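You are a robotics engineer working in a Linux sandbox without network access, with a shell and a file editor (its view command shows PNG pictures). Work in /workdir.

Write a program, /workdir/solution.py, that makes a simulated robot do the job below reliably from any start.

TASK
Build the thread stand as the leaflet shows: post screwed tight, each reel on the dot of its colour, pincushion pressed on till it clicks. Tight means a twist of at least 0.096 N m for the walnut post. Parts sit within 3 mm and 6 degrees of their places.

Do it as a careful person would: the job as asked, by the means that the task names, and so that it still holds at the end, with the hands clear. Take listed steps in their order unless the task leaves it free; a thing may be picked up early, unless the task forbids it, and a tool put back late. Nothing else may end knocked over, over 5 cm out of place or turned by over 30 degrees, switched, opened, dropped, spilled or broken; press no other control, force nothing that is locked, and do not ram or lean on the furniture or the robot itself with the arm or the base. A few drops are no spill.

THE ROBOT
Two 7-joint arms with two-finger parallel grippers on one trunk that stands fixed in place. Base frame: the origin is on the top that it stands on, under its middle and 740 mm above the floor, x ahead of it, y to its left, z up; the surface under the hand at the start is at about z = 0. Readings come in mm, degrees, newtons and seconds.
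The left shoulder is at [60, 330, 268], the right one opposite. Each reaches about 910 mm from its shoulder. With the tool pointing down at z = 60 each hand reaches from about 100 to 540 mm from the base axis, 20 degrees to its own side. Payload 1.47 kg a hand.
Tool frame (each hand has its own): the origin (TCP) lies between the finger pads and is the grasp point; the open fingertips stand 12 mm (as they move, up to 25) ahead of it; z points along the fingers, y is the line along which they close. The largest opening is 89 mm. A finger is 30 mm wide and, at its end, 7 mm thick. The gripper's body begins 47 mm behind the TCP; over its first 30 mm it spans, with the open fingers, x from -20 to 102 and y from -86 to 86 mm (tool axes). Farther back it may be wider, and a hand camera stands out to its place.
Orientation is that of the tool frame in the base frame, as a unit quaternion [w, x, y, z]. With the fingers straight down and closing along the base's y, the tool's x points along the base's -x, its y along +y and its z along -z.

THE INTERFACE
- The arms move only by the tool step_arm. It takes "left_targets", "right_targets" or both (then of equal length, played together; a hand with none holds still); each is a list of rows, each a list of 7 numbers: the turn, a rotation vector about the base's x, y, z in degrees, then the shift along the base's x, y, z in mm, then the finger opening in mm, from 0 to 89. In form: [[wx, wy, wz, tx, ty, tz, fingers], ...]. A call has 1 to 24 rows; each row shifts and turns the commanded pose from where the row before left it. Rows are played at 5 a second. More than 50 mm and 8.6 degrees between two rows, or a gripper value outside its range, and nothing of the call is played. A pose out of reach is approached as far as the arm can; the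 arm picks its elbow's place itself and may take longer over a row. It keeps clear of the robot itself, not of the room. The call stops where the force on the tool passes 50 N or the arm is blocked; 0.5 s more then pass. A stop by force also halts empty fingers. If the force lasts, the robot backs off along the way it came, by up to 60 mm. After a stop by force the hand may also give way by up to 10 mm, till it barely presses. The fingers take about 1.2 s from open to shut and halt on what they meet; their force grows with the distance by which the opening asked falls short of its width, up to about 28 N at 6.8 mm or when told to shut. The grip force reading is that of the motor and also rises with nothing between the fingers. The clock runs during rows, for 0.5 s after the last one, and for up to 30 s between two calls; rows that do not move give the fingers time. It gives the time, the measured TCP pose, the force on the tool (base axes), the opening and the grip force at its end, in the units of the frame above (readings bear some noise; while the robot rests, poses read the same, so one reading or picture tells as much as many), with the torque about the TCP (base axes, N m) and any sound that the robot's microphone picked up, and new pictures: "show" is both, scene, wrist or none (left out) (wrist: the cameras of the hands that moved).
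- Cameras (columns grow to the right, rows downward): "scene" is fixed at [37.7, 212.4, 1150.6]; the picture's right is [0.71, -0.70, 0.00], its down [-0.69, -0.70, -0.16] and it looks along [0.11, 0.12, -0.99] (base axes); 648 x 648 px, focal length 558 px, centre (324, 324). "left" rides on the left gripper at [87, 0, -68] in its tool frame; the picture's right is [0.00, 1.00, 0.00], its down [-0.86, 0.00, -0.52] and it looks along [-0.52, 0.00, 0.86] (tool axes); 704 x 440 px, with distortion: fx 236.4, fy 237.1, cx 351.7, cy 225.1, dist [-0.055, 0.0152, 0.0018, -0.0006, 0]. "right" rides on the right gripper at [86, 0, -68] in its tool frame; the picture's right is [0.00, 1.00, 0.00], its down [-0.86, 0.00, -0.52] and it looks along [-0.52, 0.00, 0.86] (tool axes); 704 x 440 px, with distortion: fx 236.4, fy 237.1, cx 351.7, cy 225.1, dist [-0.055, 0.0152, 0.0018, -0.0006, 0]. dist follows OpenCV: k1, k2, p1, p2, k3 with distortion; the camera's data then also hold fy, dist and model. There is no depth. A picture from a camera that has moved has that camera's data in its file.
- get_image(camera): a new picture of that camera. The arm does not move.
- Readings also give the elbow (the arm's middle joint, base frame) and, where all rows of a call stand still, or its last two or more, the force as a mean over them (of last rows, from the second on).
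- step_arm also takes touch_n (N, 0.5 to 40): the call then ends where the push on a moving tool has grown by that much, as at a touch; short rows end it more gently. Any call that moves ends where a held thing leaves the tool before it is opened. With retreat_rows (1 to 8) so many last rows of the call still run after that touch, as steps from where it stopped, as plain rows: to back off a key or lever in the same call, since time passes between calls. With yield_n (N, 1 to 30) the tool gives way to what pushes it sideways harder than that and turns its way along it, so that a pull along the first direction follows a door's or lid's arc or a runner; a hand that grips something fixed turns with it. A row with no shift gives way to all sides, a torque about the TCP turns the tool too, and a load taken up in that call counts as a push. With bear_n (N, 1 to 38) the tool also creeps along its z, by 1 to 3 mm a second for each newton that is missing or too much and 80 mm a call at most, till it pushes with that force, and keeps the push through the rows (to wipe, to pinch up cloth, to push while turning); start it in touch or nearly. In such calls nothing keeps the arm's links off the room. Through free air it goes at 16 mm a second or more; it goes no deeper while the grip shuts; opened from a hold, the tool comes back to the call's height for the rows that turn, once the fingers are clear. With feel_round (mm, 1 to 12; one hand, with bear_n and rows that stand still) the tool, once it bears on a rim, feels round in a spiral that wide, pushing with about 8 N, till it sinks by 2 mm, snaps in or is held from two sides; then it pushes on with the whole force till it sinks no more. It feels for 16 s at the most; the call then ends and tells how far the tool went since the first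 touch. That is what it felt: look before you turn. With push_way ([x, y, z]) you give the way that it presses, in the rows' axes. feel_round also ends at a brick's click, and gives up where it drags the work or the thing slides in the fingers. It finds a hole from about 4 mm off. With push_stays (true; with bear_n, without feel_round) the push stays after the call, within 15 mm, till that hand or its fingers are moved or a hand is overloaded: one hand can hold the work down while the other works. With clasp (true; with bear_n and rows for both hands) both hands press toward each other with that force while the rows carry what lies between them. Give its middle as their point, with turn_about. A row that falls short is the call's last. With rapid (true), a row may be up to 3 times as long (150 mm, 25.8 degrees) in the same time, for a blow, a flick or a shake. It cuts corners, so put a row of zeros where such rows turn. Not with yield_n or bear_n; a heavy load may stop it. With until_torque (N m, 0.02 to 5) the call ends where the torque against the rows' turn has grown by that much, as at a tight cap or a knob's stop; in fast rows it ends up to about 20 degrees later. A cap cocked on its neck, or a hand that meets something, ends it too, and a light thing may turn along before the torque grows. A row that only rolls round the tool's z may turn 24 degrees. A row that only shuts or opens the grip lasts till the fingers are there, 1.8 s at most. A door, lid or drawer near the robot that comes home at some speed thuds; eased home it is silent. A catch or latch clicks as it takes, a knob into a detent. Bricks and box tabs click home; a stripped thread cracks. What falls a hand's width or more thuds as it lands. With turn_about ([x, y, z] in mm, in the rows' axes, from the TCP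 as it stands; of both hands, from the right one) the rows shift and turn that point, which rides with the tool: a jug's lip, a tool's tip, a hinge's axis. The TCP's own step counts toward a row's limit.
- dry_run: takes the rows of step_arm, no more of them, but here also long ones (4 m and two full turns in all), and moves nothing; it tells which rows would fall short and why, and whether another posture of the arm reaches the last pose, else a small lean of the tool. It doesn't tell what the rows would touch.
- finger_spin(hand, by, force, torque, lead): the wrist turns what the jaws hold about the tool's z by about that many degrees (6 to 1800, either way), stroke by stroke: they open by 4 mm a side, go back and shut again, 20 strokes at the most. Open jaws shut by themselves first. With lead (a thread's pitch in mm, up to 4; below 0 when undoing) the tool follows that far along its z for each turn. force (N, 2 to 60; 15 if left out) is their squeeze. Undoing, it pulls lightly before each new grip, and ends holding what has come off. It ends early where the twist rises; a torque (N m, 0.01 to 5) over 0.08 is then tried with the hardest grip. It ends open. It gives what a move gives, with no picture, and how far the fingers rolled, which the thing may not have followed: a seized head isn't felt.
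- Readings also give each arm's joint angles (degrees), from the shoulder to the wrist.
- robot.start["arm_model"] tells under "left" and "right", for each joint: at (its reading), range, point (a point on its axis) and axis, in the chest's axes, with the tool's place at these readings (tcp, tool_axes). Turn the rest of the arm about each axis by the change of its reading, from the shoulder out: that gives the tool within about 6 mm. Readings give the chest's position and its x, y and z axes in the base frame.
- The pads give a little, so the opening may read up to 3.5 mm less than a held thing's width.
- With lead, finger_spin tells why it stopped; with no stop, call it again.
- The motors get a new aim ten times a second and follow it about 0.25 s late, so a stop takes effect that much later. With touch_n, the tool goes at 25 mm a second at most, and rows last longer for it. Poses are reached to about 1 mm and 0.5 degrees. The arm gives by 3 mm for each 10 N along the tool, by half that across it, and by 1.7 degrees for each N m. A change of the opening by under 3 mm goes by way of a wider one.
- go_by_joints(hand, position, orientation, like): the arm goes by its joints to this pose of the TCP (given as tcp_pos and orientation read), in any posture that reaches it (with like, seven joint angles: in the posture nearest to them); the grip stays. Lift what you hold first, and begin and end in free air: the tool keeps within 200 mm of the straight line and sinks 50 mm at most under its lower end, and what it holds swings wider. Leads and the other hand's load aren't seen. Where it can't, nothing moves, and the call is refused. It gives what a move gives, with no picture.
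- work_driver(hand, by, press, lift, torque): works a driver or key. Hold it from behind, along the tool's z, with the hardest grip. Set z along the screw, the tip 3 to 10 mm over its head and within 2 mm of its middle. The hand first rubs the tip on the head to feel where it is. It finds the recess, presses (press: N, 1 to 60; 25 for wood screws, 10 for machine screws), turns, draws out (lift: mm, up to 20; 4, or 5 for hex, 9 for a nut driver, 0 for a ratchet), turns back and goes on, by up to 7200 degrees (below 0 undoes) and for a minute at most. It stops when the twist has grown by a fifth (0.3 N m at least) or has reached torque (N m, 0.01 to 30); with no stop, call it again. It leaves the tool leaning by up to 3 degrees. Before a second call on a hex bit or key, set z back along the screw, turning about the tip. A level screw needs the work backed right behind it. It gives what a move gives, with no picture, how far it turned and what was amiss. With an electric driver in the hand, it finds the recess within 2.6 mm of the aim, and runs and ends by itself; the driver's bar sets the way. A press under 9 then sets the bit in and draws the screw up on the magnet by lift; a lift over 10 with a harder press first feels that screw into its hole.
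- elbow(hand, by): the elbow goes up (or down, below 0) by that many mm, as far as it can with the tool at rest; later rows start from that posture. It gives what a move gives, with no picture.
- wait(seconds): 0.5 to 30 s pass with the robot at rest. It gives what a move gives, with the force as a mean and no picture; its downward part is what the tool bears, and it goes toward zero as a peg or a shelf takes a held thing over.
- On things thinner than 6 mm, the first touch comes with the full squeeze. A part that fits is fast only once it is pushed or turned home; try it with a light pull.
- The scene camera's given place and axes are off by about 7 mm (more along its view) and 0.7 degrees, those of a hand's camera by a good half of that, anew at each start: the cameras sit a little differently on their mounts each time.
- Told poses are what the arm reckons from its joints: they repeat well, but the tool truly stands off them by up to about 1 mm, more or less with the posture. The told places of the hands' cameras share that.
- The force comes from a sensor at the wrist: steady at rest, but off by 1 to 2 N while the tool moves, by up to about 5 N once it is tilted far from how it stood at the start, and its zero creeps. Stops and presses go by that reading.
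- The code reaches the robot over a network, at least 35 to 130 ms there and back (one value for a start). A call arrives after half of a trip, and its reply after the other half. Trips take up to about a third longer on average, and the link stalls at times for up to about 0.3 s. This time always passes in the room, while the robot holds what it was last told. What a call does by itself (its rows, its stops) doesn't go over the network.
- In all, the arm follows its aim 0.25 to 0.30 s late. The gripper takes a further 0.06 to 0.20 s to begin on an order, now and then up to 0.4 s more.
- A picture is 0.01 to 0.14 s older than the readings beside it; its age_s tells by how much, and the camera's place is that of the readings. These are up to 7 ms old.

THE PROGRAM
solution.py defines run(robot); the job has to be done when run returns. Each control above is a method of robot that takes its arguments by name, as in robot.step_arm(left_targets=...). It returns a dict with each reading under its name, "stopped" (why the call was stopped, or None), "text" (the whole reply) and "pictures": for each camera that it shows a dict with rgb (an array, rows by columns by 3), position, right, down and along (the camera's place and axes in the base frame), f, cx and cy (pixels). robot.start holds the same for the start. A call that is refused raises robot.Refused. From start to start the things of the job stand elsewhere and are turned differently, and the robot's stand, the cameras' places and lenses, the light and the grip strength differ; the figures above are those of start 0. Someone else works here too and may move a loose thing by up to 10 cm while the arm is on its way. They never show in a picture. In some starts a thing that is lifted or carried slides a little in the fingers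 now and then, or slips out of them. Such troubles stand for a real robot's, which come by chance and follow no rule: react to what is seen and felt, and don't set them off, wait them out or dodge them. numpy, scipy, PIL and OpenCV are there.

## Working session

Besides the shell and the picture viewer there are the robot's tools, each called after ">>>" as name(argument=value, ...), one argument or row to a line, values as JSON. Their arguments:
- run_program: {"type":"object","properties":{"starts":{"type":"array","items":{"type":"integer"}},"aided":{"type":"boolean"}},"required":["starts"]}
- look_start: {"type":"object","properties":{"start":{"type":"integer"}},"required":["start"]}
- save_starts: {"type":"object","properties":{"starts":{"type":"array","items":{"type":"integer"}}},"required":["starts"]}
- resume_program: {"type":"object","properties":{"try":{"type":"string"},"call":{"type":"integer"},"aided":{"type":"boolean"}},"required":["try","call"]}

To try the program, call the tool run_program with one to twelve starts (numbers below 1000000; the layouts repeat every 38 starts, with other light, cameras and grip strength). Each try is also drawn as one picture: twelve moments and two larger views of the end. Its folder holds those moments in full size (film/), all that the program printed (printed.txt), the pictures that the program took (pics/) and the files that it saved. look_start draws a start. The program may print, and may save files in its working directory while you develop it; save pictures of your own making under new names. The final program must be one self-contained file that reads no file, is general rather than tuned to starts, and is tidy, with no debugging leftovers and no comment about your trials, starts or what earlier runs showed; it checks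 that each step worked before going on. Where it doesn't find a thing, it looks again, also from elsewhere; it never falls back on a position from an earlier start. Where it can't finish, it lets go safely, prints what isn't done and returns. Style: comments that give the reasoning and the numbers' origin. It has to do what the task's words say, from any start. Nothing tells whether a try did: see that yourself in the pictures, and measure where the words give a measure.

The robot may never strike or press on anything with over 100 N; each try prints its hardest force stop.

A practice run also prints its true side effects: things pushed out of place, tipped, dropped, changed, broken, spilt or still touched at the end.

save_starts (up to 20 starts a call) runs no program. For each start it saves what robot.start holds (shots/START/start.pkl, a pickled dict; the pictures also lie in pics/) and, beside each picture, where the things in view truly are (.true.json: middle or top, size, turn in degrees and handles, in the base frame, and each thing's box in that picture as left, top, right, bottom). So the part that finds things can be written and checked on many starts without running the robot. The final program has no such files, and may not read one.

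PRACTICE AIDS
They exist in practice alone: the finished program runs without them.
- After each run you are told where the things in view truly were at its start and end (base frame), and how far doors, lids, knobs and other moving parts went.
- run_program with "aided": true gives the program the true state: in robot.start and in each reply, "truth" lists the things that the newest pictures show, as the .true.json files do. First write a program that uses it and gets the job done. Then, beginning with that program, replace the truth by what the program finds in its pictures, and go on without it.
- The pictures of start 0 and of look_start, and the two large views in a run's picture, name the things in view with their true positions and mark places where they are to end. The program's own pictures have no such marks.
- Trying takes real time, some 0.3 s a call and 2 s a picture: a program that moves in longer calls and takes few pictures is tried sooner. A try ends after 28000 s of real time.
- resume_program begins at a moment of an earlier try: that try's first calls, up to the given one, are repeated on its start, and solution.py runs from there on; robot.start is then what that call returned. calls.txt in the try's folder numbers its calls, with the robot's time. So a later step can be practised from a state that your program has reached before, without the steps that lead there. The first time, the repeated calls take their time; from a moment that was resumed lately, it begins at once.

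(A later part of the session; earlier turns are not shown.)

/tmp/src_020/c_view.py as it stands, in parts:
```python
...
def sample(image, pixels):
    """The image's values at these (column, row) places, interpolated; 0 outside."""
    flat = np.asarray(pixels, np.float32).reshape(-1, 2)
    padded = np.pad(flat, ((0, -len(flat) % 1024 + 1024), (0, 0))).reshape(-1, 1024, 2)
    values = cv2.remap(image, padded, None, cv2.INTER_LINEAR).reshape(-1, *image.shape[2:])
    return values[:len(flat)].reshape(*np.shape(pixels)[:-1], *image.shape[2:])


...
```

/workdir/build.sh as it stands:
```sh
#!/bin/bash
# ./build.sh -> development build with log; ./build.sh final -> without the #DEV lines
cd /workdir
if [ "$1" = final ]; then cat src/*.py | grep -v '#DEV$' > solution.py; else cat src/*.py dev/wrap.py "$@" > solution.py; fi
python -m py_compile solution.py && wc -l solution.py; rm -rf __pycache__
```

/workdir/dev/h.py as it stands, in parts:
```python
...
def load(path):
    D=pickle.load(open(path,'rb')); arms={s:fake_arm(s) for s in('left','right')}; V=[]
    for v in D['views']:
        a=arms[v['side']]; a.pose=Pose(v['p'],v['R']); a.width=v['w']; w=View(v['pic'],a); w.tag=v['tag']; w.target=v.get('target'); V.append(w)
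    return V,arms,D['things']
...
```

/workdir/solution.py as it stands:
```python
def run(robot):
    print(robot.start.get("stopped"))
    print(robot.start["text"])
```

```bash
cd /workdir; ./build.sh final; grep -n -E "note\(|DEV|pickle|open\(|truth|desc\(|tail\(|\.reply|\.force" solution.py; python -m pyflakes solution.py 2>&1 | head; awk 'length>120' solution.py | wc -l; grep -n -i -E "#.*(start|trial|try|run|layout|earlier|practice)" solution.py | cut -c1-170; sed -n 1,150p solution.py
```

```text
2080 solution.py
python3.13: No module named pyflakes
0
38:# ---------------------------------------------------------------- geometry
275:# The dots' bearings in the foot's frame, whose x runs from blue to green as in the leaflet's
"""Builds the thread stand in the leaflet's order: post, four reels, tier, two thimbles, pincushion.

All seeing is done with the hands' cameras. There is no depth, but every part is a turned solid of
known size, so its place follows from fitting its outline to the edges in the pictures. The foot,
with its four coloured dots, is found first and serves to calibrate the cameras.

Each part is looked at again right before it is gripped, in the fingers, and in its seat. Whatever
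goes amiss raises a Setback; the hands are then emptied and the step begins anew from what is seen.
A part that lies on its side, or that the hand at the stand can't reach, goes by way of the table.

The layers, from the bottom up: geometry and shapes; View (one picture); Arm (one arm); Bench (what
stands where, and the free ways between); Lookout (keeps that up to date); Builder (the steps).
Units are mm, degrees and newtons, in the base frame unless another is named.
"""
import contextlib
import functools
import itertools
from collections import namedtuple

import cv2
import numpy as np
from scipy import ndimage
from scipy.spatial import cKDTree
from scipy.spatial.distance import cdist
from scipy.spatial.transform import Rotation

UP = np.array([0.0, 0.0, 1.0])


class Setback(Exception):
    """A step did not work out; the caller looks again and makes a new attempt."""


class Impasse(Exception):
    """More attempts would not help."""


# ---------------------------------------------------------------- geometry

def unit(v):
    return v / np.maximum(np.linalg.norm(v, axis=-1, keepdims=True), 1e-9)


def wrap(angle, period=360.0):
    return (angle + period / 2) % period - period / 2


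def heading(angle):
    """The level unit vector at this angle from the base's x."""
    return np.array([np.cos(np.radians(angle)), np.sin(np.radians(angle)), 0.0])


def bearing(v):
    return float(np.degrees(np.arctan2(v[1], v[0])))


def spread(a, b):
    """The level distance between two points."""
    return float(np.hypot(a[0] - b[0], a[1] - b[1]))


def scattered(points, apart):
    """The points, less those that are too near an earlier one."""
    kept = []
    for point in points:
        if all(spread(point, other) > apart for other in kept):
            kept.append(point)
    return kept


def angle_between(a, b):
    return float(np.degrees(np.arccos(np.clip(unit(a) @ unit(b), -1, 1))))


def turn(rotvec):
    return Rotation.from_rotvec(rotvec, degrees=True).as_matrix()


def rotvec(matrix):
    return Rotation.from_matrix(matrix).as_rotvec(degrees=True)


def swing(start, end):
    """The least turn that takes one direction into another."""
    return turn(unit(np.cross(start, end)) * angle_between(start, end))


@functools.lru_cache(maxsize=4096)
def tool_axes(azimuth, tilt=0.0):
    """A tool that points down with its camera towards `azimuth`, then leans about the line
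    on which the fingers close: a positive tilt lifts the camera's side."""
    x = heading(azimuth)
    return np.column_stack([x, np.cross(-UP, x), -UP]) @ turn([0, tilt, 0])


class Pose(namedtuple("Pose", "p R")):
    """Place and axes of a tool or of a part."""

    def shifted(self, by):
        return Pose(self.p + by, self.R)

    def raised(self, by):
        return Pose(self.p + by * UP, self.R)

    def turned(self, matrix, about):
        return Pose(about + matrix @ (self.p - about), matrix @ self.R)

    def outward(self, local):
        return np.asarray(local) @ self.R.T + self.p

    def inward(self, points):
        return (np.asarray(points) - self.p) @ self.R

    def carrying(self, other):
        return Pose(self.outward(other.p), self.R @ other.R)

    def inverse(self):
        return Pose(-self.R.T @ self.p, self.R.T)

    @property
    def axis(self):
        return self.R[:, 2]

    @property
    def azimuth(self):
        return bearing(self.R[:, 1]) + 90

    @property
    def tilt(self):
        return float(np.degrees(np.arctan2(self.R[2, 0], -self.R[2, 2])))


def tool_pose(p, azimuth, tilt=0.0):
    return Pose(np.array(p, float), tool_axes(azimuth, tilt))


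def between(a, b, step=45.0):
    """Poses on the straight way from a (left out) to b, within the limits of a row."""
    change = rotvec(b.R @ a.R.T)
    n = int(np.ceil(max(1, np.linalg.norm(b.p - a.p) / step, np.linalg.norm(change) / 8)))
    return [Pose(a.p + (b.p - a.p) * k / n, turn(change * k / n) @ a.R) for k in range(1, n + 1)]


def through(corners):
    """The same for a way that has corners."""
    return [pose for a, b in zip(corners, corners[1:]) if not np.allclose(np.c_[a], np.c_[b])
            for pose in between(a, b, 48)]


# ---------------------------------------------------------------- the parts and the hand
```

```bash
cd /workdir; cp solution.py /tmp/sol_final_1.py; python - <<'EOF'
import random
lay = random.sample(range(38), 24)
st = [38*random.randrange(10, 20000)+l for l in lay]
for k in range(0,24,6): print(st[k:k+6], [s%38 for s in st[k:k+6]])
EOF
```

```text
[61858, 690464, 240637, 35138, 724334, 525638] [32, 4, 21, 26, 16, 22]
[590328, 686661, 492933, 81826, 171843, 274891] [36, 1, 35, 12, 7, 37]
[635540, 596651, 414673, 203656, 380676, 751807] [28, 13, 17, 14, 30, 15]
[330418, 106433, 500411, 314991, 591960, 515926] [8, 33, 27, 9, 34, 0]
```

>>> run_program(
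  starts=[61858,690464,240637,35138,724334,525638],
)

```text
start 61858: the program ran to its end; ended at 1005 s after 690 calls; force stops 0; side effects: none; picture: runs/026_start61858/film.png
truly, at the start (base frame, mm): iron stand foot middle [194.0, 156.0, 33.0], turned -92.0 degrees; cotton reel middle [303.0, 393.0, 21.0], turned 111.0 degrees; cotton reel middle [40.0, 687.0, 21.0], turned -21.0 degrees; cotton reel middle [47.0, 515.0, 21.0], turned 168.0 degrees; cotton reel middle [223.0, 410.0, 21.0], turned 83.0 degrees; round tier middle [181.0, -20.0, 21.0], turned -90.0 degrees; steel thimble middle [255.0, 355.0, 11.0], turned 18.0 degrees; steel thimble middle [103.0, 527.0, 9.0], turned 89.0 degrees; pincushion middle [275.0, -157.0, 22.0], turned 56.0 degrees; thread stand leaflet middle [559.0, 144.0, 133.0], turned -89.0 degrees; gingham napkin middle [509.0, -247.0, 20.0], its own corners [[414.0, -195.0, 1.0], [452.0, -293.0, 1.0], [515.0, -372.0, 1.0], [627.0, -192.0, 2.0]], 23% lying open; spool board middle [155.0, 430.0, 4.0], turned -90.0 degrees; tier board middle [181.0, -105.0, 10.0], turned -90.0 degrees
truly, at the end (base frame, mm): iron stand foot middle [193.0, 156.0, 33.0], turned -92.0 degrees; cotton reel middle [161.0, 191.0, 37.0], turned 30.0 degrees; cotton reel middle [159.0, 123.0, 37.0], turned 8.0 degrees; cotton reel middle [226.0, 121.0, 37.0], turned 154.0 degrees; cotton reel middle [228.0, 189.0, 37.0], turned 92.0 degrees; round tier middle [194.0, 155.0, 109.0], turned 88.0 degrees; steel thimble middle [192.0, 115.0, 114.0], turned -107.0 degrees; steel thimble middle [195.0, 196.0, 114.0], turned 65.0 degrees; pincushion middle [193.0, 156.0, 143.0], turned 56.0 degrees
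the left arm stopped on its way: stopped in row 20 (left hand): the held thing left the tool; the commanded pose is now the measured one; trying again
the red reel is not held so that it can be put on; trying again
the left arm stopped on its way: stopped in row 13 (left hand): the held thing left the tool; the commanded pose is now the measured one; trying again
The thread stand is built.

start 690464: the program ran to its end; ended at 724 s after 461 calls; force stops 0; side effects: none; picture: runs/026_start690464/film.png
truly, at the start (base frame, mm): iron stand foot middle [500.0, -55.0, 33.0], turned 0.0 degrees; cotton reel middle [383.0, 35.0, 21.0], turned 69.0 degrees; cotton reel middle [351.0, -26.0, 21.0], turned 89.0 degrees; cotton reel middle [169.0, -270.0, 21.0], turned -149.0 degrees; cotton reel middle [369.0, -95.0, 29.0], turned 0.0 degrees; round tier middle [670.0, -69.0, 21.0], turned 0.0 degrees; steel thimble middle [94.0, -190.0, 11.0], turned 72.0 degrees; steel thimble middle [161.0, 85.0, 11.0], turned 70.0 degrees; walnut post middle [875.0, -99.0, 64.0], turned 0.0 degrees; pincushion middle [784.0, -203.0, 22.0], turned 118.0 degrees; thread stand leaflet middle [553.0, 309.0, 133.0], turned 1.0 degrees; spool board middle [220.0, -95.0, 4.0], turned 0.0 degrees
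truly, at the end (base frame, mm): iron stand foot middle [500.0, -55.0, 33.0], turned 0.0 degrees; cotton reel middle [466.0, -88.0, 37.0], turned -31.0 degrees; cotton reel middle [533.0, -89.0, 37.0], turned -11.0 degrees; cotton reel middle [533.0, -21.0, 37.0], turned -118.0 degrees; round tier middle [500.0, -55.0, 109.0], turned 0.0 degrees; steel thimble middle [459.0, -56.0, 114.0], turned 23.0 degrees; steel thimble middle [540.0, -54.0, 114.0], turned 91.0 degrees; walnut post middle [500.0, -55.0, 78.0], turned -8.0 degrees; pincushion middle [500.0, -55.0, 143.0], turned 118.0 degrees
The thread stand is built.

start 240637: the program ran to its end; ended at 915 s after 564 calls; force stops 0; side effects: none; picture: runs/026_start240637/film.png
truly, at the start (base frame, mm): iron stand foot middle [245.0, 200.0, 33.0], turned -90.0 degrees; cotton reel middle [338.0, 482.0, 21.0], turned 177.0 degrees; cotton reel middle [99.0, 756.0, 21.0], turned 146.0 degrees; cotton reel middle [306.0, 584.0, 21.0], turned 137.0 degrees; cotton reel middle [95.0, 562.0, 21.0], turned 97.0 degrees; round tier middle [305.0, -131.0, 19.0], turned 90.0 degrees; steel thimble middle [186.0, 648.0, 19.0], turned -49.0 degrees; steel thimble middle [390.0, 635.0, 11.0], turned -6.0 degrees; walnut post middle [201.0, -175.0, 64.0], turned -90.0 degrees; pincushion middle [236.0, -279.0, 22.0], turned 11.0 degrees; thread stand leaflet middle [604.0, 225.0, 133.0], turned -90.0 degrees; gingham napkin middle [559.0, -197.0, 20.0], its own corners [[464.0, -145.0, 1.0], [502.0, -244.0, 1.0], [565.0, -322.0, 1.0], [677.0, -142.0, 2.0]], 23% lying open; tier board middle [231.0, -55.0, 10.0], turned -90.0 degrees; spool board middle [205.0, 480.0, 4.0], turned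 -90.0 degrees
truly, at the end (base frame, mm): iron stand foot middle [245.0, 200.0, 33.0], turned -90.0 degrees; cotton reel middle [212.0, 234.0, 37.0], turned -92.0 degrees; cotton reel middle [211.0, 166.0, 37.0], turned -83.0 degrees; cotton reel middle [279.0, 166.0, 37.0], turned 57.0 degrees; cotton reel middle [278.0, 234.0, 37.0], turned 96.0 degrees; round tier middle [245.0, 199.0, 109.0], turned 90.0 degrees; steel thimble middle [245.0, 158.0, 114.0], turned 24.0 degrees; steel thimble middle [245.0, 240.0, 114.0], turned -77.0 degrees; walnut post middle [245.0, 200.0, 78.0], turned -42.0 degrees; pincushion middle [245.0, 200.0, 143.0], turned 128.0 degrees
the left arm stopped on its way: stopped in row 10 (left hand): the held thing left the tool; the commanded pose is now the measured one; trying again
the left arm stopped on its way: stopped in row 20 (left hand): the held thing left the tool; the commanded pose is now the measured one; trying again
The thread stand is built.

start 35138: the program ran to its end; ended at 864 s after 580 calls; force stops 0; side effects: none; picture: runs/026_start35138/film.png
truly, at the start (base frame, mm): iron stand foot middle [245.0, 200.0, 33.0], turned -90.0 degrees; cotton reel middle [330.0, 393.0, 21.0], turned 82.0 degrees; cotton reel middle [294.0, 490.0, 21.0], turned 109.0 degrees; cotton reel middle [358.0, 706.0, 21.0], turned 132.0 degrees; cotton reel middle [205.0, 331.0, 29.0], turned -90.0 degrees; round tier middle [231.0, 30.0, 21.0], turned -90.0 degrees; steel thimble middle [41.0, 664.0, 11.0], turned -116.0 degrees; steel thimble middle [16.0, 611.0, 11.0], turned 148.0 degrees; walnut post middle [201.0, -175.0, 64.0], turned -90.0 degrees; pincushion middle [168.0, -283.0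, 22.0], turned -133.0 degrees; thread stand leaflet middle [618.0, 160.0, 133.0], turned -91.0 degrees; spool board middle [205.0, 480.0, 4.0], turned -90.0 degrees; tier board middle [231.0, -55.0, 10.0], turned -90.0 degrees; gingham napkin middle [559.0, -197.0, 20.0], its own corners [[464.0, -145.0, 1.0], [502.0, -244.0, 1.0], [565.0, -322.0, 1.0], [677.0, -142.0, 2.0]], 23% lying open
truly, at the end (base frame, mm): iron stand foot middle [245.0, 200.0, 33.0], turned -90.0 degrees; cotton reel middle [211.0, 234.0, 37.0], turned 165.0 degrees; cotton reel middle [211.0, 167.0, 37.0], turned 8.0 degrees; cotton reel middle [279.0, 167.0, 37.0], turned 63.0 degrees; cotton reel middle [278.0, 234.0, 37.0], turned -40.0 degrees; round tier middle [245.0, 200.0, 109.0], turned -90.0 degrees; steel thimble middle [244.0, 160.0, 114.0], turned 174.0 degrees; steel thimble middle [244.0, 241.0, 114.0], turned -139.0 degrees; walnut post middle [245.0, 200.0, 78.0], turned -10.0 degrees; pincushion middle [245.0, 200.0, 143.0], turned -163.0 degrees
the left arm stopped on its way: stopped in row 8 (left hand): the held thing left the tool; the commanded pose is now the measured one; trying again
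The thread stand is built.

start 724334: the program ran to its end; ended at 827 s after 538 calls; force stops 0; side effects: none; picture: runs/026_start724334/film.png
truly, at the start (base frame, mm): iron stand foot middle [245.0, 200.0, 33.0], turned -90.0 degrees; cotton reel middle [401.0, 694.0, 21.0], turned 72.0 degrees; cotton reel middle [242.0, 687.0, 16.0], turned 5.0 degrees; cotton reel middle [323.0, 542.0, 21.0], turned -71.0 degrees; round tier middle [231.0, 30.0, 21.0], turned -90.0 degrees; steel thimble middle [11.0, 700.0, 11.0], turned -14.0 degrees; steel thimble middle [145.0, 603.0, 9.0], turned 87.0 degrees; walnut post middle [201.0, -175.0, 64.0], turned -90.0 degrees; pincushion middle [276.0, -114.0, 30.0], turned -59.0 degrees; thread stand leaflet middle [619.0, 193.0, 133.0], turned -91.0 degrees; spool board middle [205.0, 480.0, 4.0], turned -90.0 degrees; tier board middle [231.0, -55.0, 10.0], turned -90.0 degrees; gingham napkin middle [559.0, -197.0, 20.0], its own corners [[465.0, -145.0, 1.0], [502.0, -243.0, 1.0], [565.0, -322.0, 1.0], [677.0, -142.0, 2.0]], 23% lying open
truly, at the end (base frame, mm): 
the green reel is not held so that it can be put on; trying again
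the green reel is not where it was seen; trying again
The thread stand is built.

start 525638: the program ran to its end; ended at 651 s after 408 calls; force stops 0; side effects: none; picture: runs/026_start525638/film.png
truly, at the start (base frame, mm): iron stand foot middle [489.0, -43.0, 33.0], turned 0.0 degrees; cotton reel middle [304.0, -95.0, 29.0], turned 0.0 degrees; cotton reel middle [269.0, 62.0, 21.0], turned 114.0 degrees; cotton reel middle [146.0, -28.0, 21.0], turned -7.0 degrees; cotton reel middle [351.0, 33.0, 21.0], turned 154.0 degrees; round tier middle [670.0, -69.0, 21.0], turned 0.0 degrees; steel thimble middle [340.0, -31.0, 11.0], turned -95.0 degrees; steel thimble middle [242.0, 5.0, 11.0], turned 18.0 degrees; walnut post middle [875.0, -99.0, 64.0], turned 0.0 degrees; pincushion middle [619.0, 36.0, 22.0], turned -179.0 degrees; thread stand leaflet middle [373.0, 308.0, 133.0], turned -2.0 degrees; spool board middle [220.0, -95.0, 4.0], turned 0.0 degrees; tier board middle [755.0, -69.0, 10.0], turned 0.0 degrees
truly, at the end (base frame, mm): iron stand foot middle [489.0, -43.0, 33.0], turned 0.0 degrees; cotton reel middle [455.0, -78.0, 37.0], turned -150.0 degrees; cotton reel middle [523.0, -77.0, 37.0], turned 34.0 degrees; cotton reel middle [522.0, -9.0, 37.0], turned 12.0 degrees; cotton reel middle [456.0, -10.0, 37.0], turned -96.0 degrees; round tier middle [490.0, -43.0, 109.0], turned 0.0 degrees; steel thimble middle [449.0, -43.0, 114.0], turned 155.0 degrees; steel thimble middle [530.0, -43.0, 114.0], turned -3.0 degrees; walnut post middle [489.0, -43.0, 78.0], turned -11.0 degrees; pincushion middle [489.0, -43.0, 143.0], turned -179.0 degrees; thread stand leaflet middle [373.0, 308.0, 133.0],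 turned -2.0 degrees; lunch napkin middle [760.0, 550.0, 12.0], its own corners [[683.0, 474.0, 11.0], [690.0, 473.0, 12.0], [688.0, 479.0, 13.0], [687.0, 480.0, 14.0]], 26% lying open
The thread stand is built.
```

```bash
cd /workdir; cat dev/ends.py; ls runs/026_start724334/pics | head -8; ls runs/026_start724334/pics | wc -l; cat runs/026_start724334/pics/$(ls runs/026_start724334/pics | grep json | tail -1)
```

```text
from h import *
tiles=[]
for d in sorted(glob.glob(f'/workdir/runs/{sys.argv[1]}_start*'),key=lambda d:int(d.split('start')[1])):
    B,at,D=rec(os.path.basename(d))
    import re
    L=open(d+'/log.txt').read().split('\n')
    ks=[int(re.search(r' v(\d+)',l).group(1)) for l in L if ' sits yellow' in l][-1:]+[len(D['views'])-1]
    for k in ks:
        v=at(k); im=crop(v,FOOT,B.foot.pose.raised(30 if k!=ks[0] else 0),size=320,draw=False).copy()
        cv2.putText(im,d.split('start')[1],(5,18),0,0.6,(255,255,255),2); tiles.append(im)
sheet(tiles,4)
000_left.json
000_left.png
000_right.json
000_right.png
000_scene.json
000_scene.png
020_left.json
020_left.png
190
{"position": [329.5, 198.5, 333.0], "right": [-0.001, -1.0, 0.0024], "down": [-0.8578, 0.0021, 0.514], "along": [-0.514, -0.0015, -0.8578], "f": 236.4, "cx": 351.7, "cy": 225.1, "fy": 237.1, "dist": [-0.055, 0.0152, 0.0018, -0.0006, 0], "model": "radial", "age_s": 0.097}
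```

```bash
cd /workdir; cat > dev/ends2.py <<'EOF'
"""Sheet of the stand in a final-build try: two views from before the tier went on, and the last view."""
import sys, glob, json, cv2, numpy as np
rows=[]
for spec in sys.argv[2:]:
    s,x,y=spec.split(':'); foot=np.array([float(x),float(y),50.])
    d=f'/workdir/runs/{sys.argv[1]}_start{s}/pics/'
    crops=[]
    for j in sorted(glob.glob(d+'*.json'),key=lambda f:int(f.split('/')[-1].split('_')[0])):
        if 'scene' in j or 'true' in j: continue
        c=json.load(open(j)); q=foot-np.array(c['position'])
        z=q@c['along']
        if z<50 or np.linalg.norm(q)>330: continue
        u,v=c['cx']+c['f']*(q@c['right'])/z, c['cy']+c['f']*(q@c['down'])/z
        if not(200<u<500 and 60<v<380): continue
        im=cv2.imread(j[:-5]+'.png'); r=c['f']*85/z
        M=np.array([[130/r,0,130-130/r*u],[0,130/r,130-130/r*v]])
        t=cv2.warpAffine(im,M,(260,260),flags=cv2.INTER_CUBIC)
        cv2.putText(t,s+' '+j.split('/')[-1][:3],(4,16),0,0.5,(255,255,0),2); crops.append(t)
    rows.append(np.hstack([crops[k] for k in (-15,-14,-13,-12,-1)]))
cv2.imwrite('/tmp/a.png',np.vstack(rows))
EOF
python dev/ends2.py 026 61858:193:156 690464:500:-55 240637:245:200 35138:245:200 724334:245:200 525638:489:-43
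```

```text
(no output)
```

View /tmp/a.png

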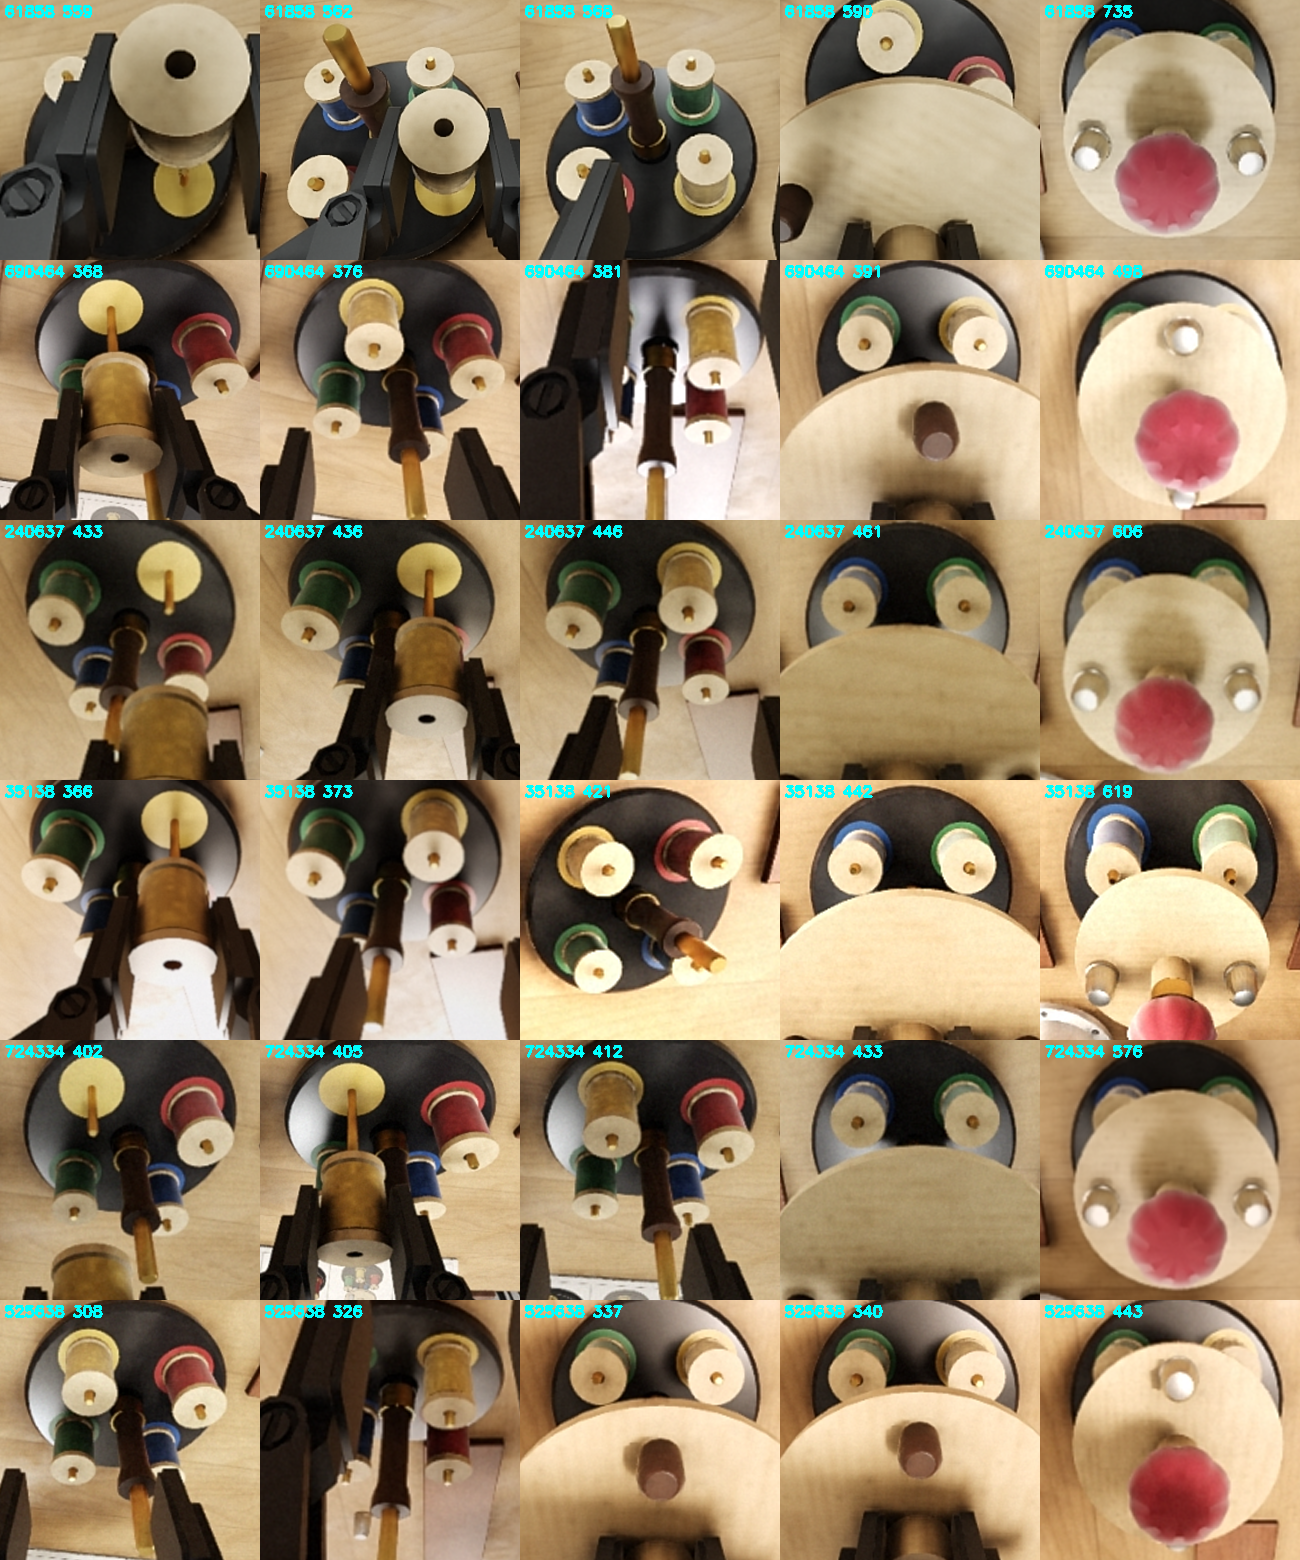

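View /workdir/runs/026_start724334/film.png

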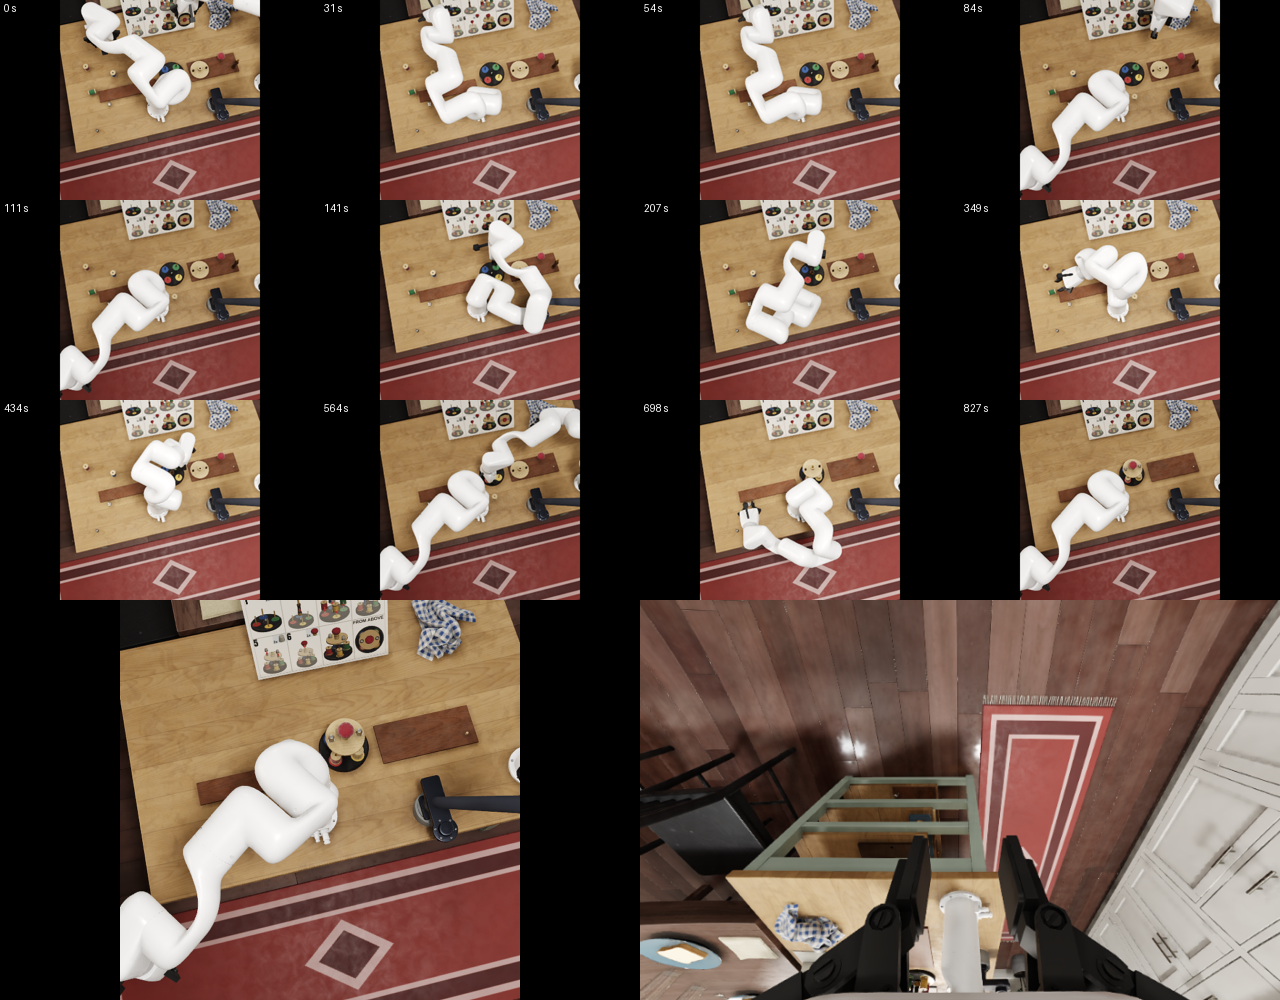

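>>> run_program(
  starts=[590328,686661,492933,81826,171843,274891],
)

```text
start 590328: the program ran to its end; ended at 709 s after 433 calls; force stops 0; side effects: none; picture: runs/027_start590328/film.png
truly, at the start (base frame, mm): iron stand foot middle [542.0, -72.0, 33.0], turned -1.0 degrees; cotton reel middle [303.0, -67.0, 21.0], turned -140.0 degrees; cotton reel middle [562.0, -258.0, 21.0], turned 16.0 degrees; cotton reel middle [149.0, -154.0, 29.0], turned -166.0 degrees; cotton reel middle [223.0, 48.0, 21.0], turned 165.0 degrees; round tier middle [720.0, -119.0, 21.0], turned 0.0 degrees; steel thimble middle [273.0, -334.0, 11.0], turned 173.0 degrees; steel thimble middle [176.0, -36.0, 11.0], turned -164.0 degrees; walnut post middle [925.0, -149.0, 64.0], turned 0.0 degrees; pincushion middle [887.0, -90.0, 30.0], turned -115.0 degrees; thread stand leaflet middle [550.0, 257.0, 133.0], turned -4.0 degrees; tier board middle [805.0, -119.0, 10.0], turned 0.0 degrees; spool board middle [270.0, -145.0, 4.0], turned 0.0 degrees
truly, at the end (base frame, mm): iron stand foot middle [541.0, -73.0, 33.0], turned -2.0 degrees; cotton reel middle [507.0, -105.0, 37.0], turned 121.0 degrees; cotton reel middle [574.0, -107.0, 37.0], turned -65.0 degrees; cotton reel middle [576.0, -40.0, 37.0], turned 144.0 degrees; cotton reel middle [508.0, -39.0, 37.0], turned -95.0 degrees; round tier middle [542.0, -72.0, 109.0], turned -3.0 degrees; steel thimble middle [582.0, -74.0, 114.0], turned -170.0 degrees; steel thimble middle [500.0, -71.0, 114.0], turned 176.0 degrees; walnut post middle [541.0, -73.0, 78.0], turned -7.0 degrees; pincushion middle [541.0, -73.0, 143.0], turned -130.0 degrees
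The thread stand is built.

start 686661: the program ran to its end; ended at 755 s after 495 calls; force stops 0; side effects: none; picture: runs/027_start686661/film.png
truly, at the start (base frame, mm): iron stand foot middle [245.0, 200.0, 33.0], turned -90.0 degrees; cotton reel middle [340.0, 643.0, 21.0], turned 146.0 degrees; cotton reel middle [316.0, 527.0, 21.0], turned 125.0 degrees; cotton reel middle [84.0, 670.0, 21.0], turned 148.0 degrees; cotton reel middle [286.0, 419.0, 21.0], turned -124.0 degrees; round tier middle [231.0, 30.0, 21.0], turned -90.0 degrees; steel thimble middle [207.0, 673.0, 11.0], turned 91.0 degrees; steel thimble middle [135.0, 614.0, 11.0], turned 43.0 degrees; walnut post middle [201.0, -175.0, 64.0], turned -90.0 degrees; pincushion middle [162.0, -286.0, 22.0], turned -144.0 degrees; thread stand leaflet middle [610.0, 244.0, 133.0], turned -90.0 degrees; gingham napkin middle [559.0, -197.0, 20.0], its own corners [[464.0, -145.0, 1.0], [502.0, -244.0, 1.0], [565.0, -322.0, 1.0], [677.0, -142.0, 2.0]], 23% lying open; tier board middle [231.0, -55.0, 10.0], turned -90.0 degrees; spool board middle [205.0, 480.0, 4.0], turned -90.0 degrees
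truly, at the end (base frame, mm): iron stand foot middle [244.0, 200.0, 33.0], turned -90.0 degrees; cotton reel middle [211.0, 234.0, 37.0], turned -99.0 degrees; cotton reel middle [211.0, 166.0, 37.0], turned 26.0 degrees; cotton reel middle [278.0, 167.0, 37.0], turned 78.0 degrees; cotton reel middle [278.0, 234.0, 37.0], turned -114.0 degrees; round tier middle [245.0, 200.0, 109.0], turned -89.0 degrees; steel thimble middle [244.0, 241.0, 114.0], turned -70.0 degrees; steel thimble middle [246.0, 159.0, 114.0], turned -25.0 degrees; walnut post middle [244.0, 200.0, 78.0], turned -123.0 degrees
The thread stand is built.

start 492933: the program ran to its end; ended at 1427 s after 869 calls; force stops 0; side effects: none; picture: runs/027_start492933/film.png
truly, at the start (base frame, mm): iron stand foot middle [492.0, -50.0, 33.0], turned 0.0 degrees; cotton reel middle [109.0, 123.0, 21.0], turned -8.0 degrees; cotton reel middle [342.0, -2.0, 21.0], turned -7.0 degrees; cotton reel middle [269.0, 3.0, 21.0], turned -69.0 degrees; cotton reel middle [163.0, -102.0, 29.0], turned -117.0 degrees; round tier middle [820.0, 12.0, 19.0], turned -89.0 degrees; steel thimble middle [132.0, -29.0, 11.0], turned 141.0 degrees; steel thimble middle [66.0, -212.0, 11.0], turned 80.0 degrees; walnut post middle [875.0, -99.0, 64.0], turned 0.0 degrees; pincushion middle [652.0, 45.0, 22.0], turned -13.0 degrees; thread stand leaflet middle [515.0, 312.0, 133.0], turned 1.0 degrees; spool board middle [220.0, -95.0, 4.0], turned 0.0 degrees
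truly, at the end (base frame, mm): iron stand foot middle [494.0, -55.0, 33.0], turned -2.0 degrees; cotton reel middle [459.0, -87.0, 37.0], turned -70.0 degrees; cotton reel middle [527.0, -90.0, 37.0], turned -93.0 degrees; cotton reel middle [529.0, -22.0, 37.0], turned -57.0 degrees; cotton reel middle [461.0, -21.0, 37.0], turned -8.0 degrees; round tier middle [493.0, -55.0, 109.0], turned -38.0 degrees; steel thimble middle [524.0, -81.0, 117.0], turned 80.0 degrees; steel thimble middle [461.0, -29.0, 113.0], turned -58.0 degrees; walnut post middle [494.0, -55.0, 78.0], turned -9.0 degrees; pincushion middle [458.0, -56.0, 124.0], turned 124.0 degrees
the pincushion is not where it was seen; trying again
the pincushion does not lie as it seemed; trying again
the pincushion is not seen in its seat; trying again
Giving up: the pincushion is not to be seen.
Not put on: pincushion.

start 81826: the program ran to its end; ended at 984 s after 663 calls; force stops 0; side effects: none; picture: runs/027_start81826/film.png
truly, at the start (base frame, mm): iron stand foot middle [245.0, 200.0, 33.0], turned -90.0 degrees; cotton reel middle [275.0, 360.0, 21.0], turned 87.0 degrees; cotton reel middle [180.0, 748.0, 21.0], turned -90.0 degrees; cotton reel middle [385.0, 495.0, 21.0], turned -36.0 degrees; cotton reel middle [309.0, 481.0, 21.0], turned -36.0 degrees; round tier middle [231.0, 30.0, 21.0], turned -90.0 degrees; steel thimble middle [57.0, 643.0, 11.0], turned -171.0 degrees; steel thimble middle [150.0, 584.0, 9.0], turned 97.0 degrees; pincushion middle [226.0, -295.0, 22.0], turned -51.0 degrees; spool board middle [205.0, 480.0, 4.0], turned -90.0 degrees; tier board middle [231.0, -55.0, 10.0], turned -90.0 degrees; thread stand leaflet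 middle [608.0, 223.0, 133.0], turned -91.0 degrees; gingham napkin middle [559.0, -197.0, 20.0], its own corners [[464.0, -145.0, 1.0], [502.0, -244.0, 1.0], [565.0, -322.0, 1.0], [677.0, -142.0, 2.0]], 23% lying open
truly, at the end (base frame, mm): iron stand foot middle [245.0, 200.0, 33.0], turned -90.0 degrees; cotton reel middle [211.0, 234.0, 37.0], turned -178.0 degrees; cotton reel middle [211.0, 166.0, 37.0], turned 169.0 degrees; cotton reel middle [279.0, 166.0, 37.0], turned -117.0 degrees; cotton reel middle [278.0, 233.0, 37.0], turned -17.0 degrees; round tier middle [245.0, 199.0, 109.0], turned -90.0 degrees; steel thimble middle [245.0, 240.0, 114.0], turned -107.0 degrees; walnut post middle [245.0, 200.0, 78.0], turned -112.0 degrees; pincushion middle [245.0, 200.0, 143.0], turned -29.0 degrees
the red reel is not where it was seen; trying again
the left arm stopped on its way: stopped in row 14 (left hand): the held thing left the tool; the commanded pose is now the measured one; trying again
the left arm stopped on its way: stopped in row 9 (left hand): the held thing left the tool; the commanded pose is now the measured one; trying again
the pincushion does not lie as it seemed; trying again
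the right arm stopped on its way: stopped in row 1 (right hand): the held thing left the tool; the commanded pose is now the measured one; trying again
The thread stand is built.

start 171843: the program ran to its end; ended at 703 s after 426 calls; force stops 0; side effects: none; picture: runs/027_start171843/film.png
truly, at the start (base frame, mm): iron stand foot middle [245.0, 200.0, 33.0], turned -90.0 degrees; cotton reel middle [84.0, 702.0, 21.0], turned -26.0 degrees; cotton reel middle [32.0, 527.0, 21.0], turned -121.0 degrees; cotton reel middle [293.0, 427.0, 21.0], turned -121.0 degrees; cotton reel middle [356.0, 547.0, 21.0], turned -162.0 degrees; round tier middle [231.0, 30.0, 21.0], turned -90.0 degrees; steel thimble middle [309.0, 353.0, 11.0], turned 10.0 degrees; steel thimble middle [119.0, 602.0, 11.0], turned 53.0 degrees; walnut post middle [201.0, -175.0, 64.0], turned -90.0 degrees; pincushion middle [126.0, -159.0, 22.0], turned -177.0 degrees; thread stand leaflet middle [621.0, 204.0, 133.0], turned -90.0 degrees; tier board middle [231.0, -55.0, 10.0], turned -90.0 degrees; spool board middle [205.0, 480.0, 4.0], turned -90.0 degrees; gingham napkin middle [559.0, -197.0, 20.0], its own corners [[464.0, -145.0, 1.0], [502.0, -244.0, 1.0], [565.0, -322.0, 1.0], [677.0, -142.0, 2.0]], 23% lying open
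truly, at the end (base frame, mm): iron stand foot middle [244.0, 200.0, 33.0], turned -90.0 degrees; cotton reel middle [211.0, 234.0, 37.0], turned 78.0 degrees; cotton reel middle [210.0, 166.0, 37.0], turned 35.0 degrees; cotton reel middle [278.0, 167.0, 37.0], turned 159.0 degrees; cotton reel middle [279.0, 233.0, 37.0], turned -153.0 degrees; round tier middle [245.0, 200.0, 109.0], turned -89.0 degrees; steel thimble middle [245.0, 159.0, 114.0], turned -99.0 degrees; steel thimble middle [244.0, 241.0, 114.0], turned 136.0 degrees; pincushion middle [244.0, 200.0, 143.0], turned -176.0 degrees
The thread stand is built.

start 274891: the program ran to its end; ended at 701 s after 495 calls; force stops 0; side effects: none; picture: runs/027_start274891/film.png
truly, at the start (base frame, mm): iron stand foot middle [289.0, 202.0, 33.0], turned -89.0 degrees; cotton reel middle [21.0, 533.0, 21.0], turned 89.0 degrees; cotton reel middle [325.0, 557.0, 21.0], turned -65.0 degrees; cotton reel middle [204.0, 544.0, 29.0], turned -4.0 degrees; round tier middle [231.0, 30.0, 21.0], turned -90.0 degrees; steel thimble middle [281.0, 629.0, 11.0], turned 25.0 degrees; steel thimble middle [379.0, 432.0, 11.0], turned -45.0 degrees; walnut post middle [201.0, -175.0, 64.0], turned -90.0 degrees; pincushion middle [182.0, -297.0, 22.0], turned 41.0 degrees; thread stand leaflet middle [604.0, 246.0, 133.0], turned -87.0 degrees; tier board middle [231.0, -55.0, 10.0], turned -90.0 degrees; spool board middle [205.0, 480.0, 4.0], turned -90.0 degrees; gingham napkin middle [559.0, -197.0, 20.0], its own corners [[465.0, -145.0, 1.0], [502.0, -243.0, 1.0], [565.0, -322.0, 1.0], [677.0, -142.0, 2.0]], 23% lying open
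truly, at the end (base frame, mm): iron stand foot middle [289.0, 202.0, 33.0], turned -89.0 degrees; cotton reel middle [255.0, 235.0, 37.0], turned 115.0 degrees; cotton reel middle [256.0, 168.0, 37.0], turned 164.0 degrees; cotton reel middle [323.0, 169.0, 37.0], turned 23.0 degrees; cotton reel middle [321.0, 236.0, 37.0], turned 4.0 degrees; round tier middle [289.0, 202.0, 109.0], turned -89.0 degrees; steel thimble middle [290.0, 161.0, 114.0], turned -85.0 degrees; steel thimble middle [288.0, 243.0, 114.0], turned 175.0 degrees; walnut post middle [289.0, 202.0, 78.0], turned -82.0 degrees; pincushion middle [289.0, 202.0, 143.0], turned 166.0 degrees
the tier is not where it was seen; trying again
The thread stand is built.
```

```bash
cd /workdir; ls runs/027_start492933/pics | grep png | tail -75 | tr '\n' ' '; echo; awk '$4!="dry_run"' runs/027_start492933/calls.txt | sed -n '/^4[0-9][0-9] /,$p' | head -110 | awk '{printf "%s@%s:%s ", $1,$2,substr($4,1,4)}'
```

```text
553_left.png 555_left.png 563_left.png 566_left.png 586_left.png 600_right.png 604_right.png 607_right.png 610_right.png 613_right.png 627_left.png 630_left.png 633_left.png 636_left.png 639_left.png 642_left.png 645_left.png 658_right.png 661_right.png 664_right.png 667_right.png 670_right.png 673_right.png 688_left.png 691_left.png 694_left.png 697_left.png 700_left.png 703_left.png 706_left.png 719_right.png 723_right.png 726_right.png 729_right.png 732_right.png 735_right.png 750_left.png 753_left.png 756_left.png 759_left.png 762_left.png 765_left.png 768_left.png 781_right.png 784_right.png 787_right.png 790_right.png 793_right.png 796_right.png 809_left.png 812_left.png 815_left.png 818_left.png 821_left.png 824_left.png 827_left.png 840_right.png 843_right.png 846_right.png 849_right.png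 852_right.png 855_right.png 870_left.png 873_left.png 876_left.png 879_left.png 882_left.png 885_left.png 888_left.png 901_right.png 904_right.png 907_right.png 910_right.png 913_right.png 916_right.png 
400@666.0:step 403@668.8:step 404@668.9:get_ 405@669.9:step 406@672.6:step 407@673.8:step 408@675.6:step 410@679.8:step 412@686.0:step 413@688.3:step 414@690.2:go_b 416@691.1:step 417@696.5:step 418@699.7:step 419@702.0:go_b 423@706.8:step 424@706.9:get_ 425@708.8:step 426@708.9:get_ 427@710.7:step 428@712.1:step 429@713.2:step 430@714.4:step 433@717.9:step 434@718.0:get_ 435@718.9:step 436@720.7:step 437@720.8:get_ 438@721.7:step 439@722.7:step 440@725.7:step 441@726.9:step 442@728.7:step 443@728.8:get_ 445@732.8:step 447@734.2:step 448@736.1:go_b 454@739.1:step 455@739.2:get_ 456@741.0:step 457@741.0:get_ 458@743.5:step 460@745.9:step 461@745.9:get_ 463@748.0:step 464@748.1:get_ 466@749.7:step 467@749.8:get_ 469@779.7:step 471@780.7:step 472@782.4:go_b 478@786.9:step 479@787.0:get_ 480@788.5:step 481@788.5:get_ 482@791.3:step 483@793.3:step 484@794.5:step 485@796.0:step 488@802.4:step 489@802.4:get_ 490@803.5:step 491@806.0:step 492@807.3:step 493@809.1:step 495@812.9:step 497@814.5:step 498@818.0:go_b 502@821.0:step 503@821.1:get_ 504@823.3:step 508@826.7:step 509@826.7:get_ 510@828.4:step 511@828.4:get_ 512@830.9:step 513@832.9:step 514@833.9:step 515@835.1:step 518@838.2:step 519@838.3:get_ 520@839.2:step 521@841.0:step 522@841.0:get_ 523@841.9:step 524@842.9:step 525@844.3:step 526@845.9:step 527@852.8:step 528@854.3:step 529@856.5:step 530@858.5:step 531@860.6:step 532@862.8:step 533@865.2:step 534@866.9:step 535@869.1:step 536@871.5:step 537@873.3:step 538@875.6:step 539@878.0:step 540@879.8:step 541@879.9:get_ 542@880.8:step 544@883.7:step 546@890.0:step 547@893.2:step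 548@896.2:go_b 550@897.0:step 551@902.2:step 
```

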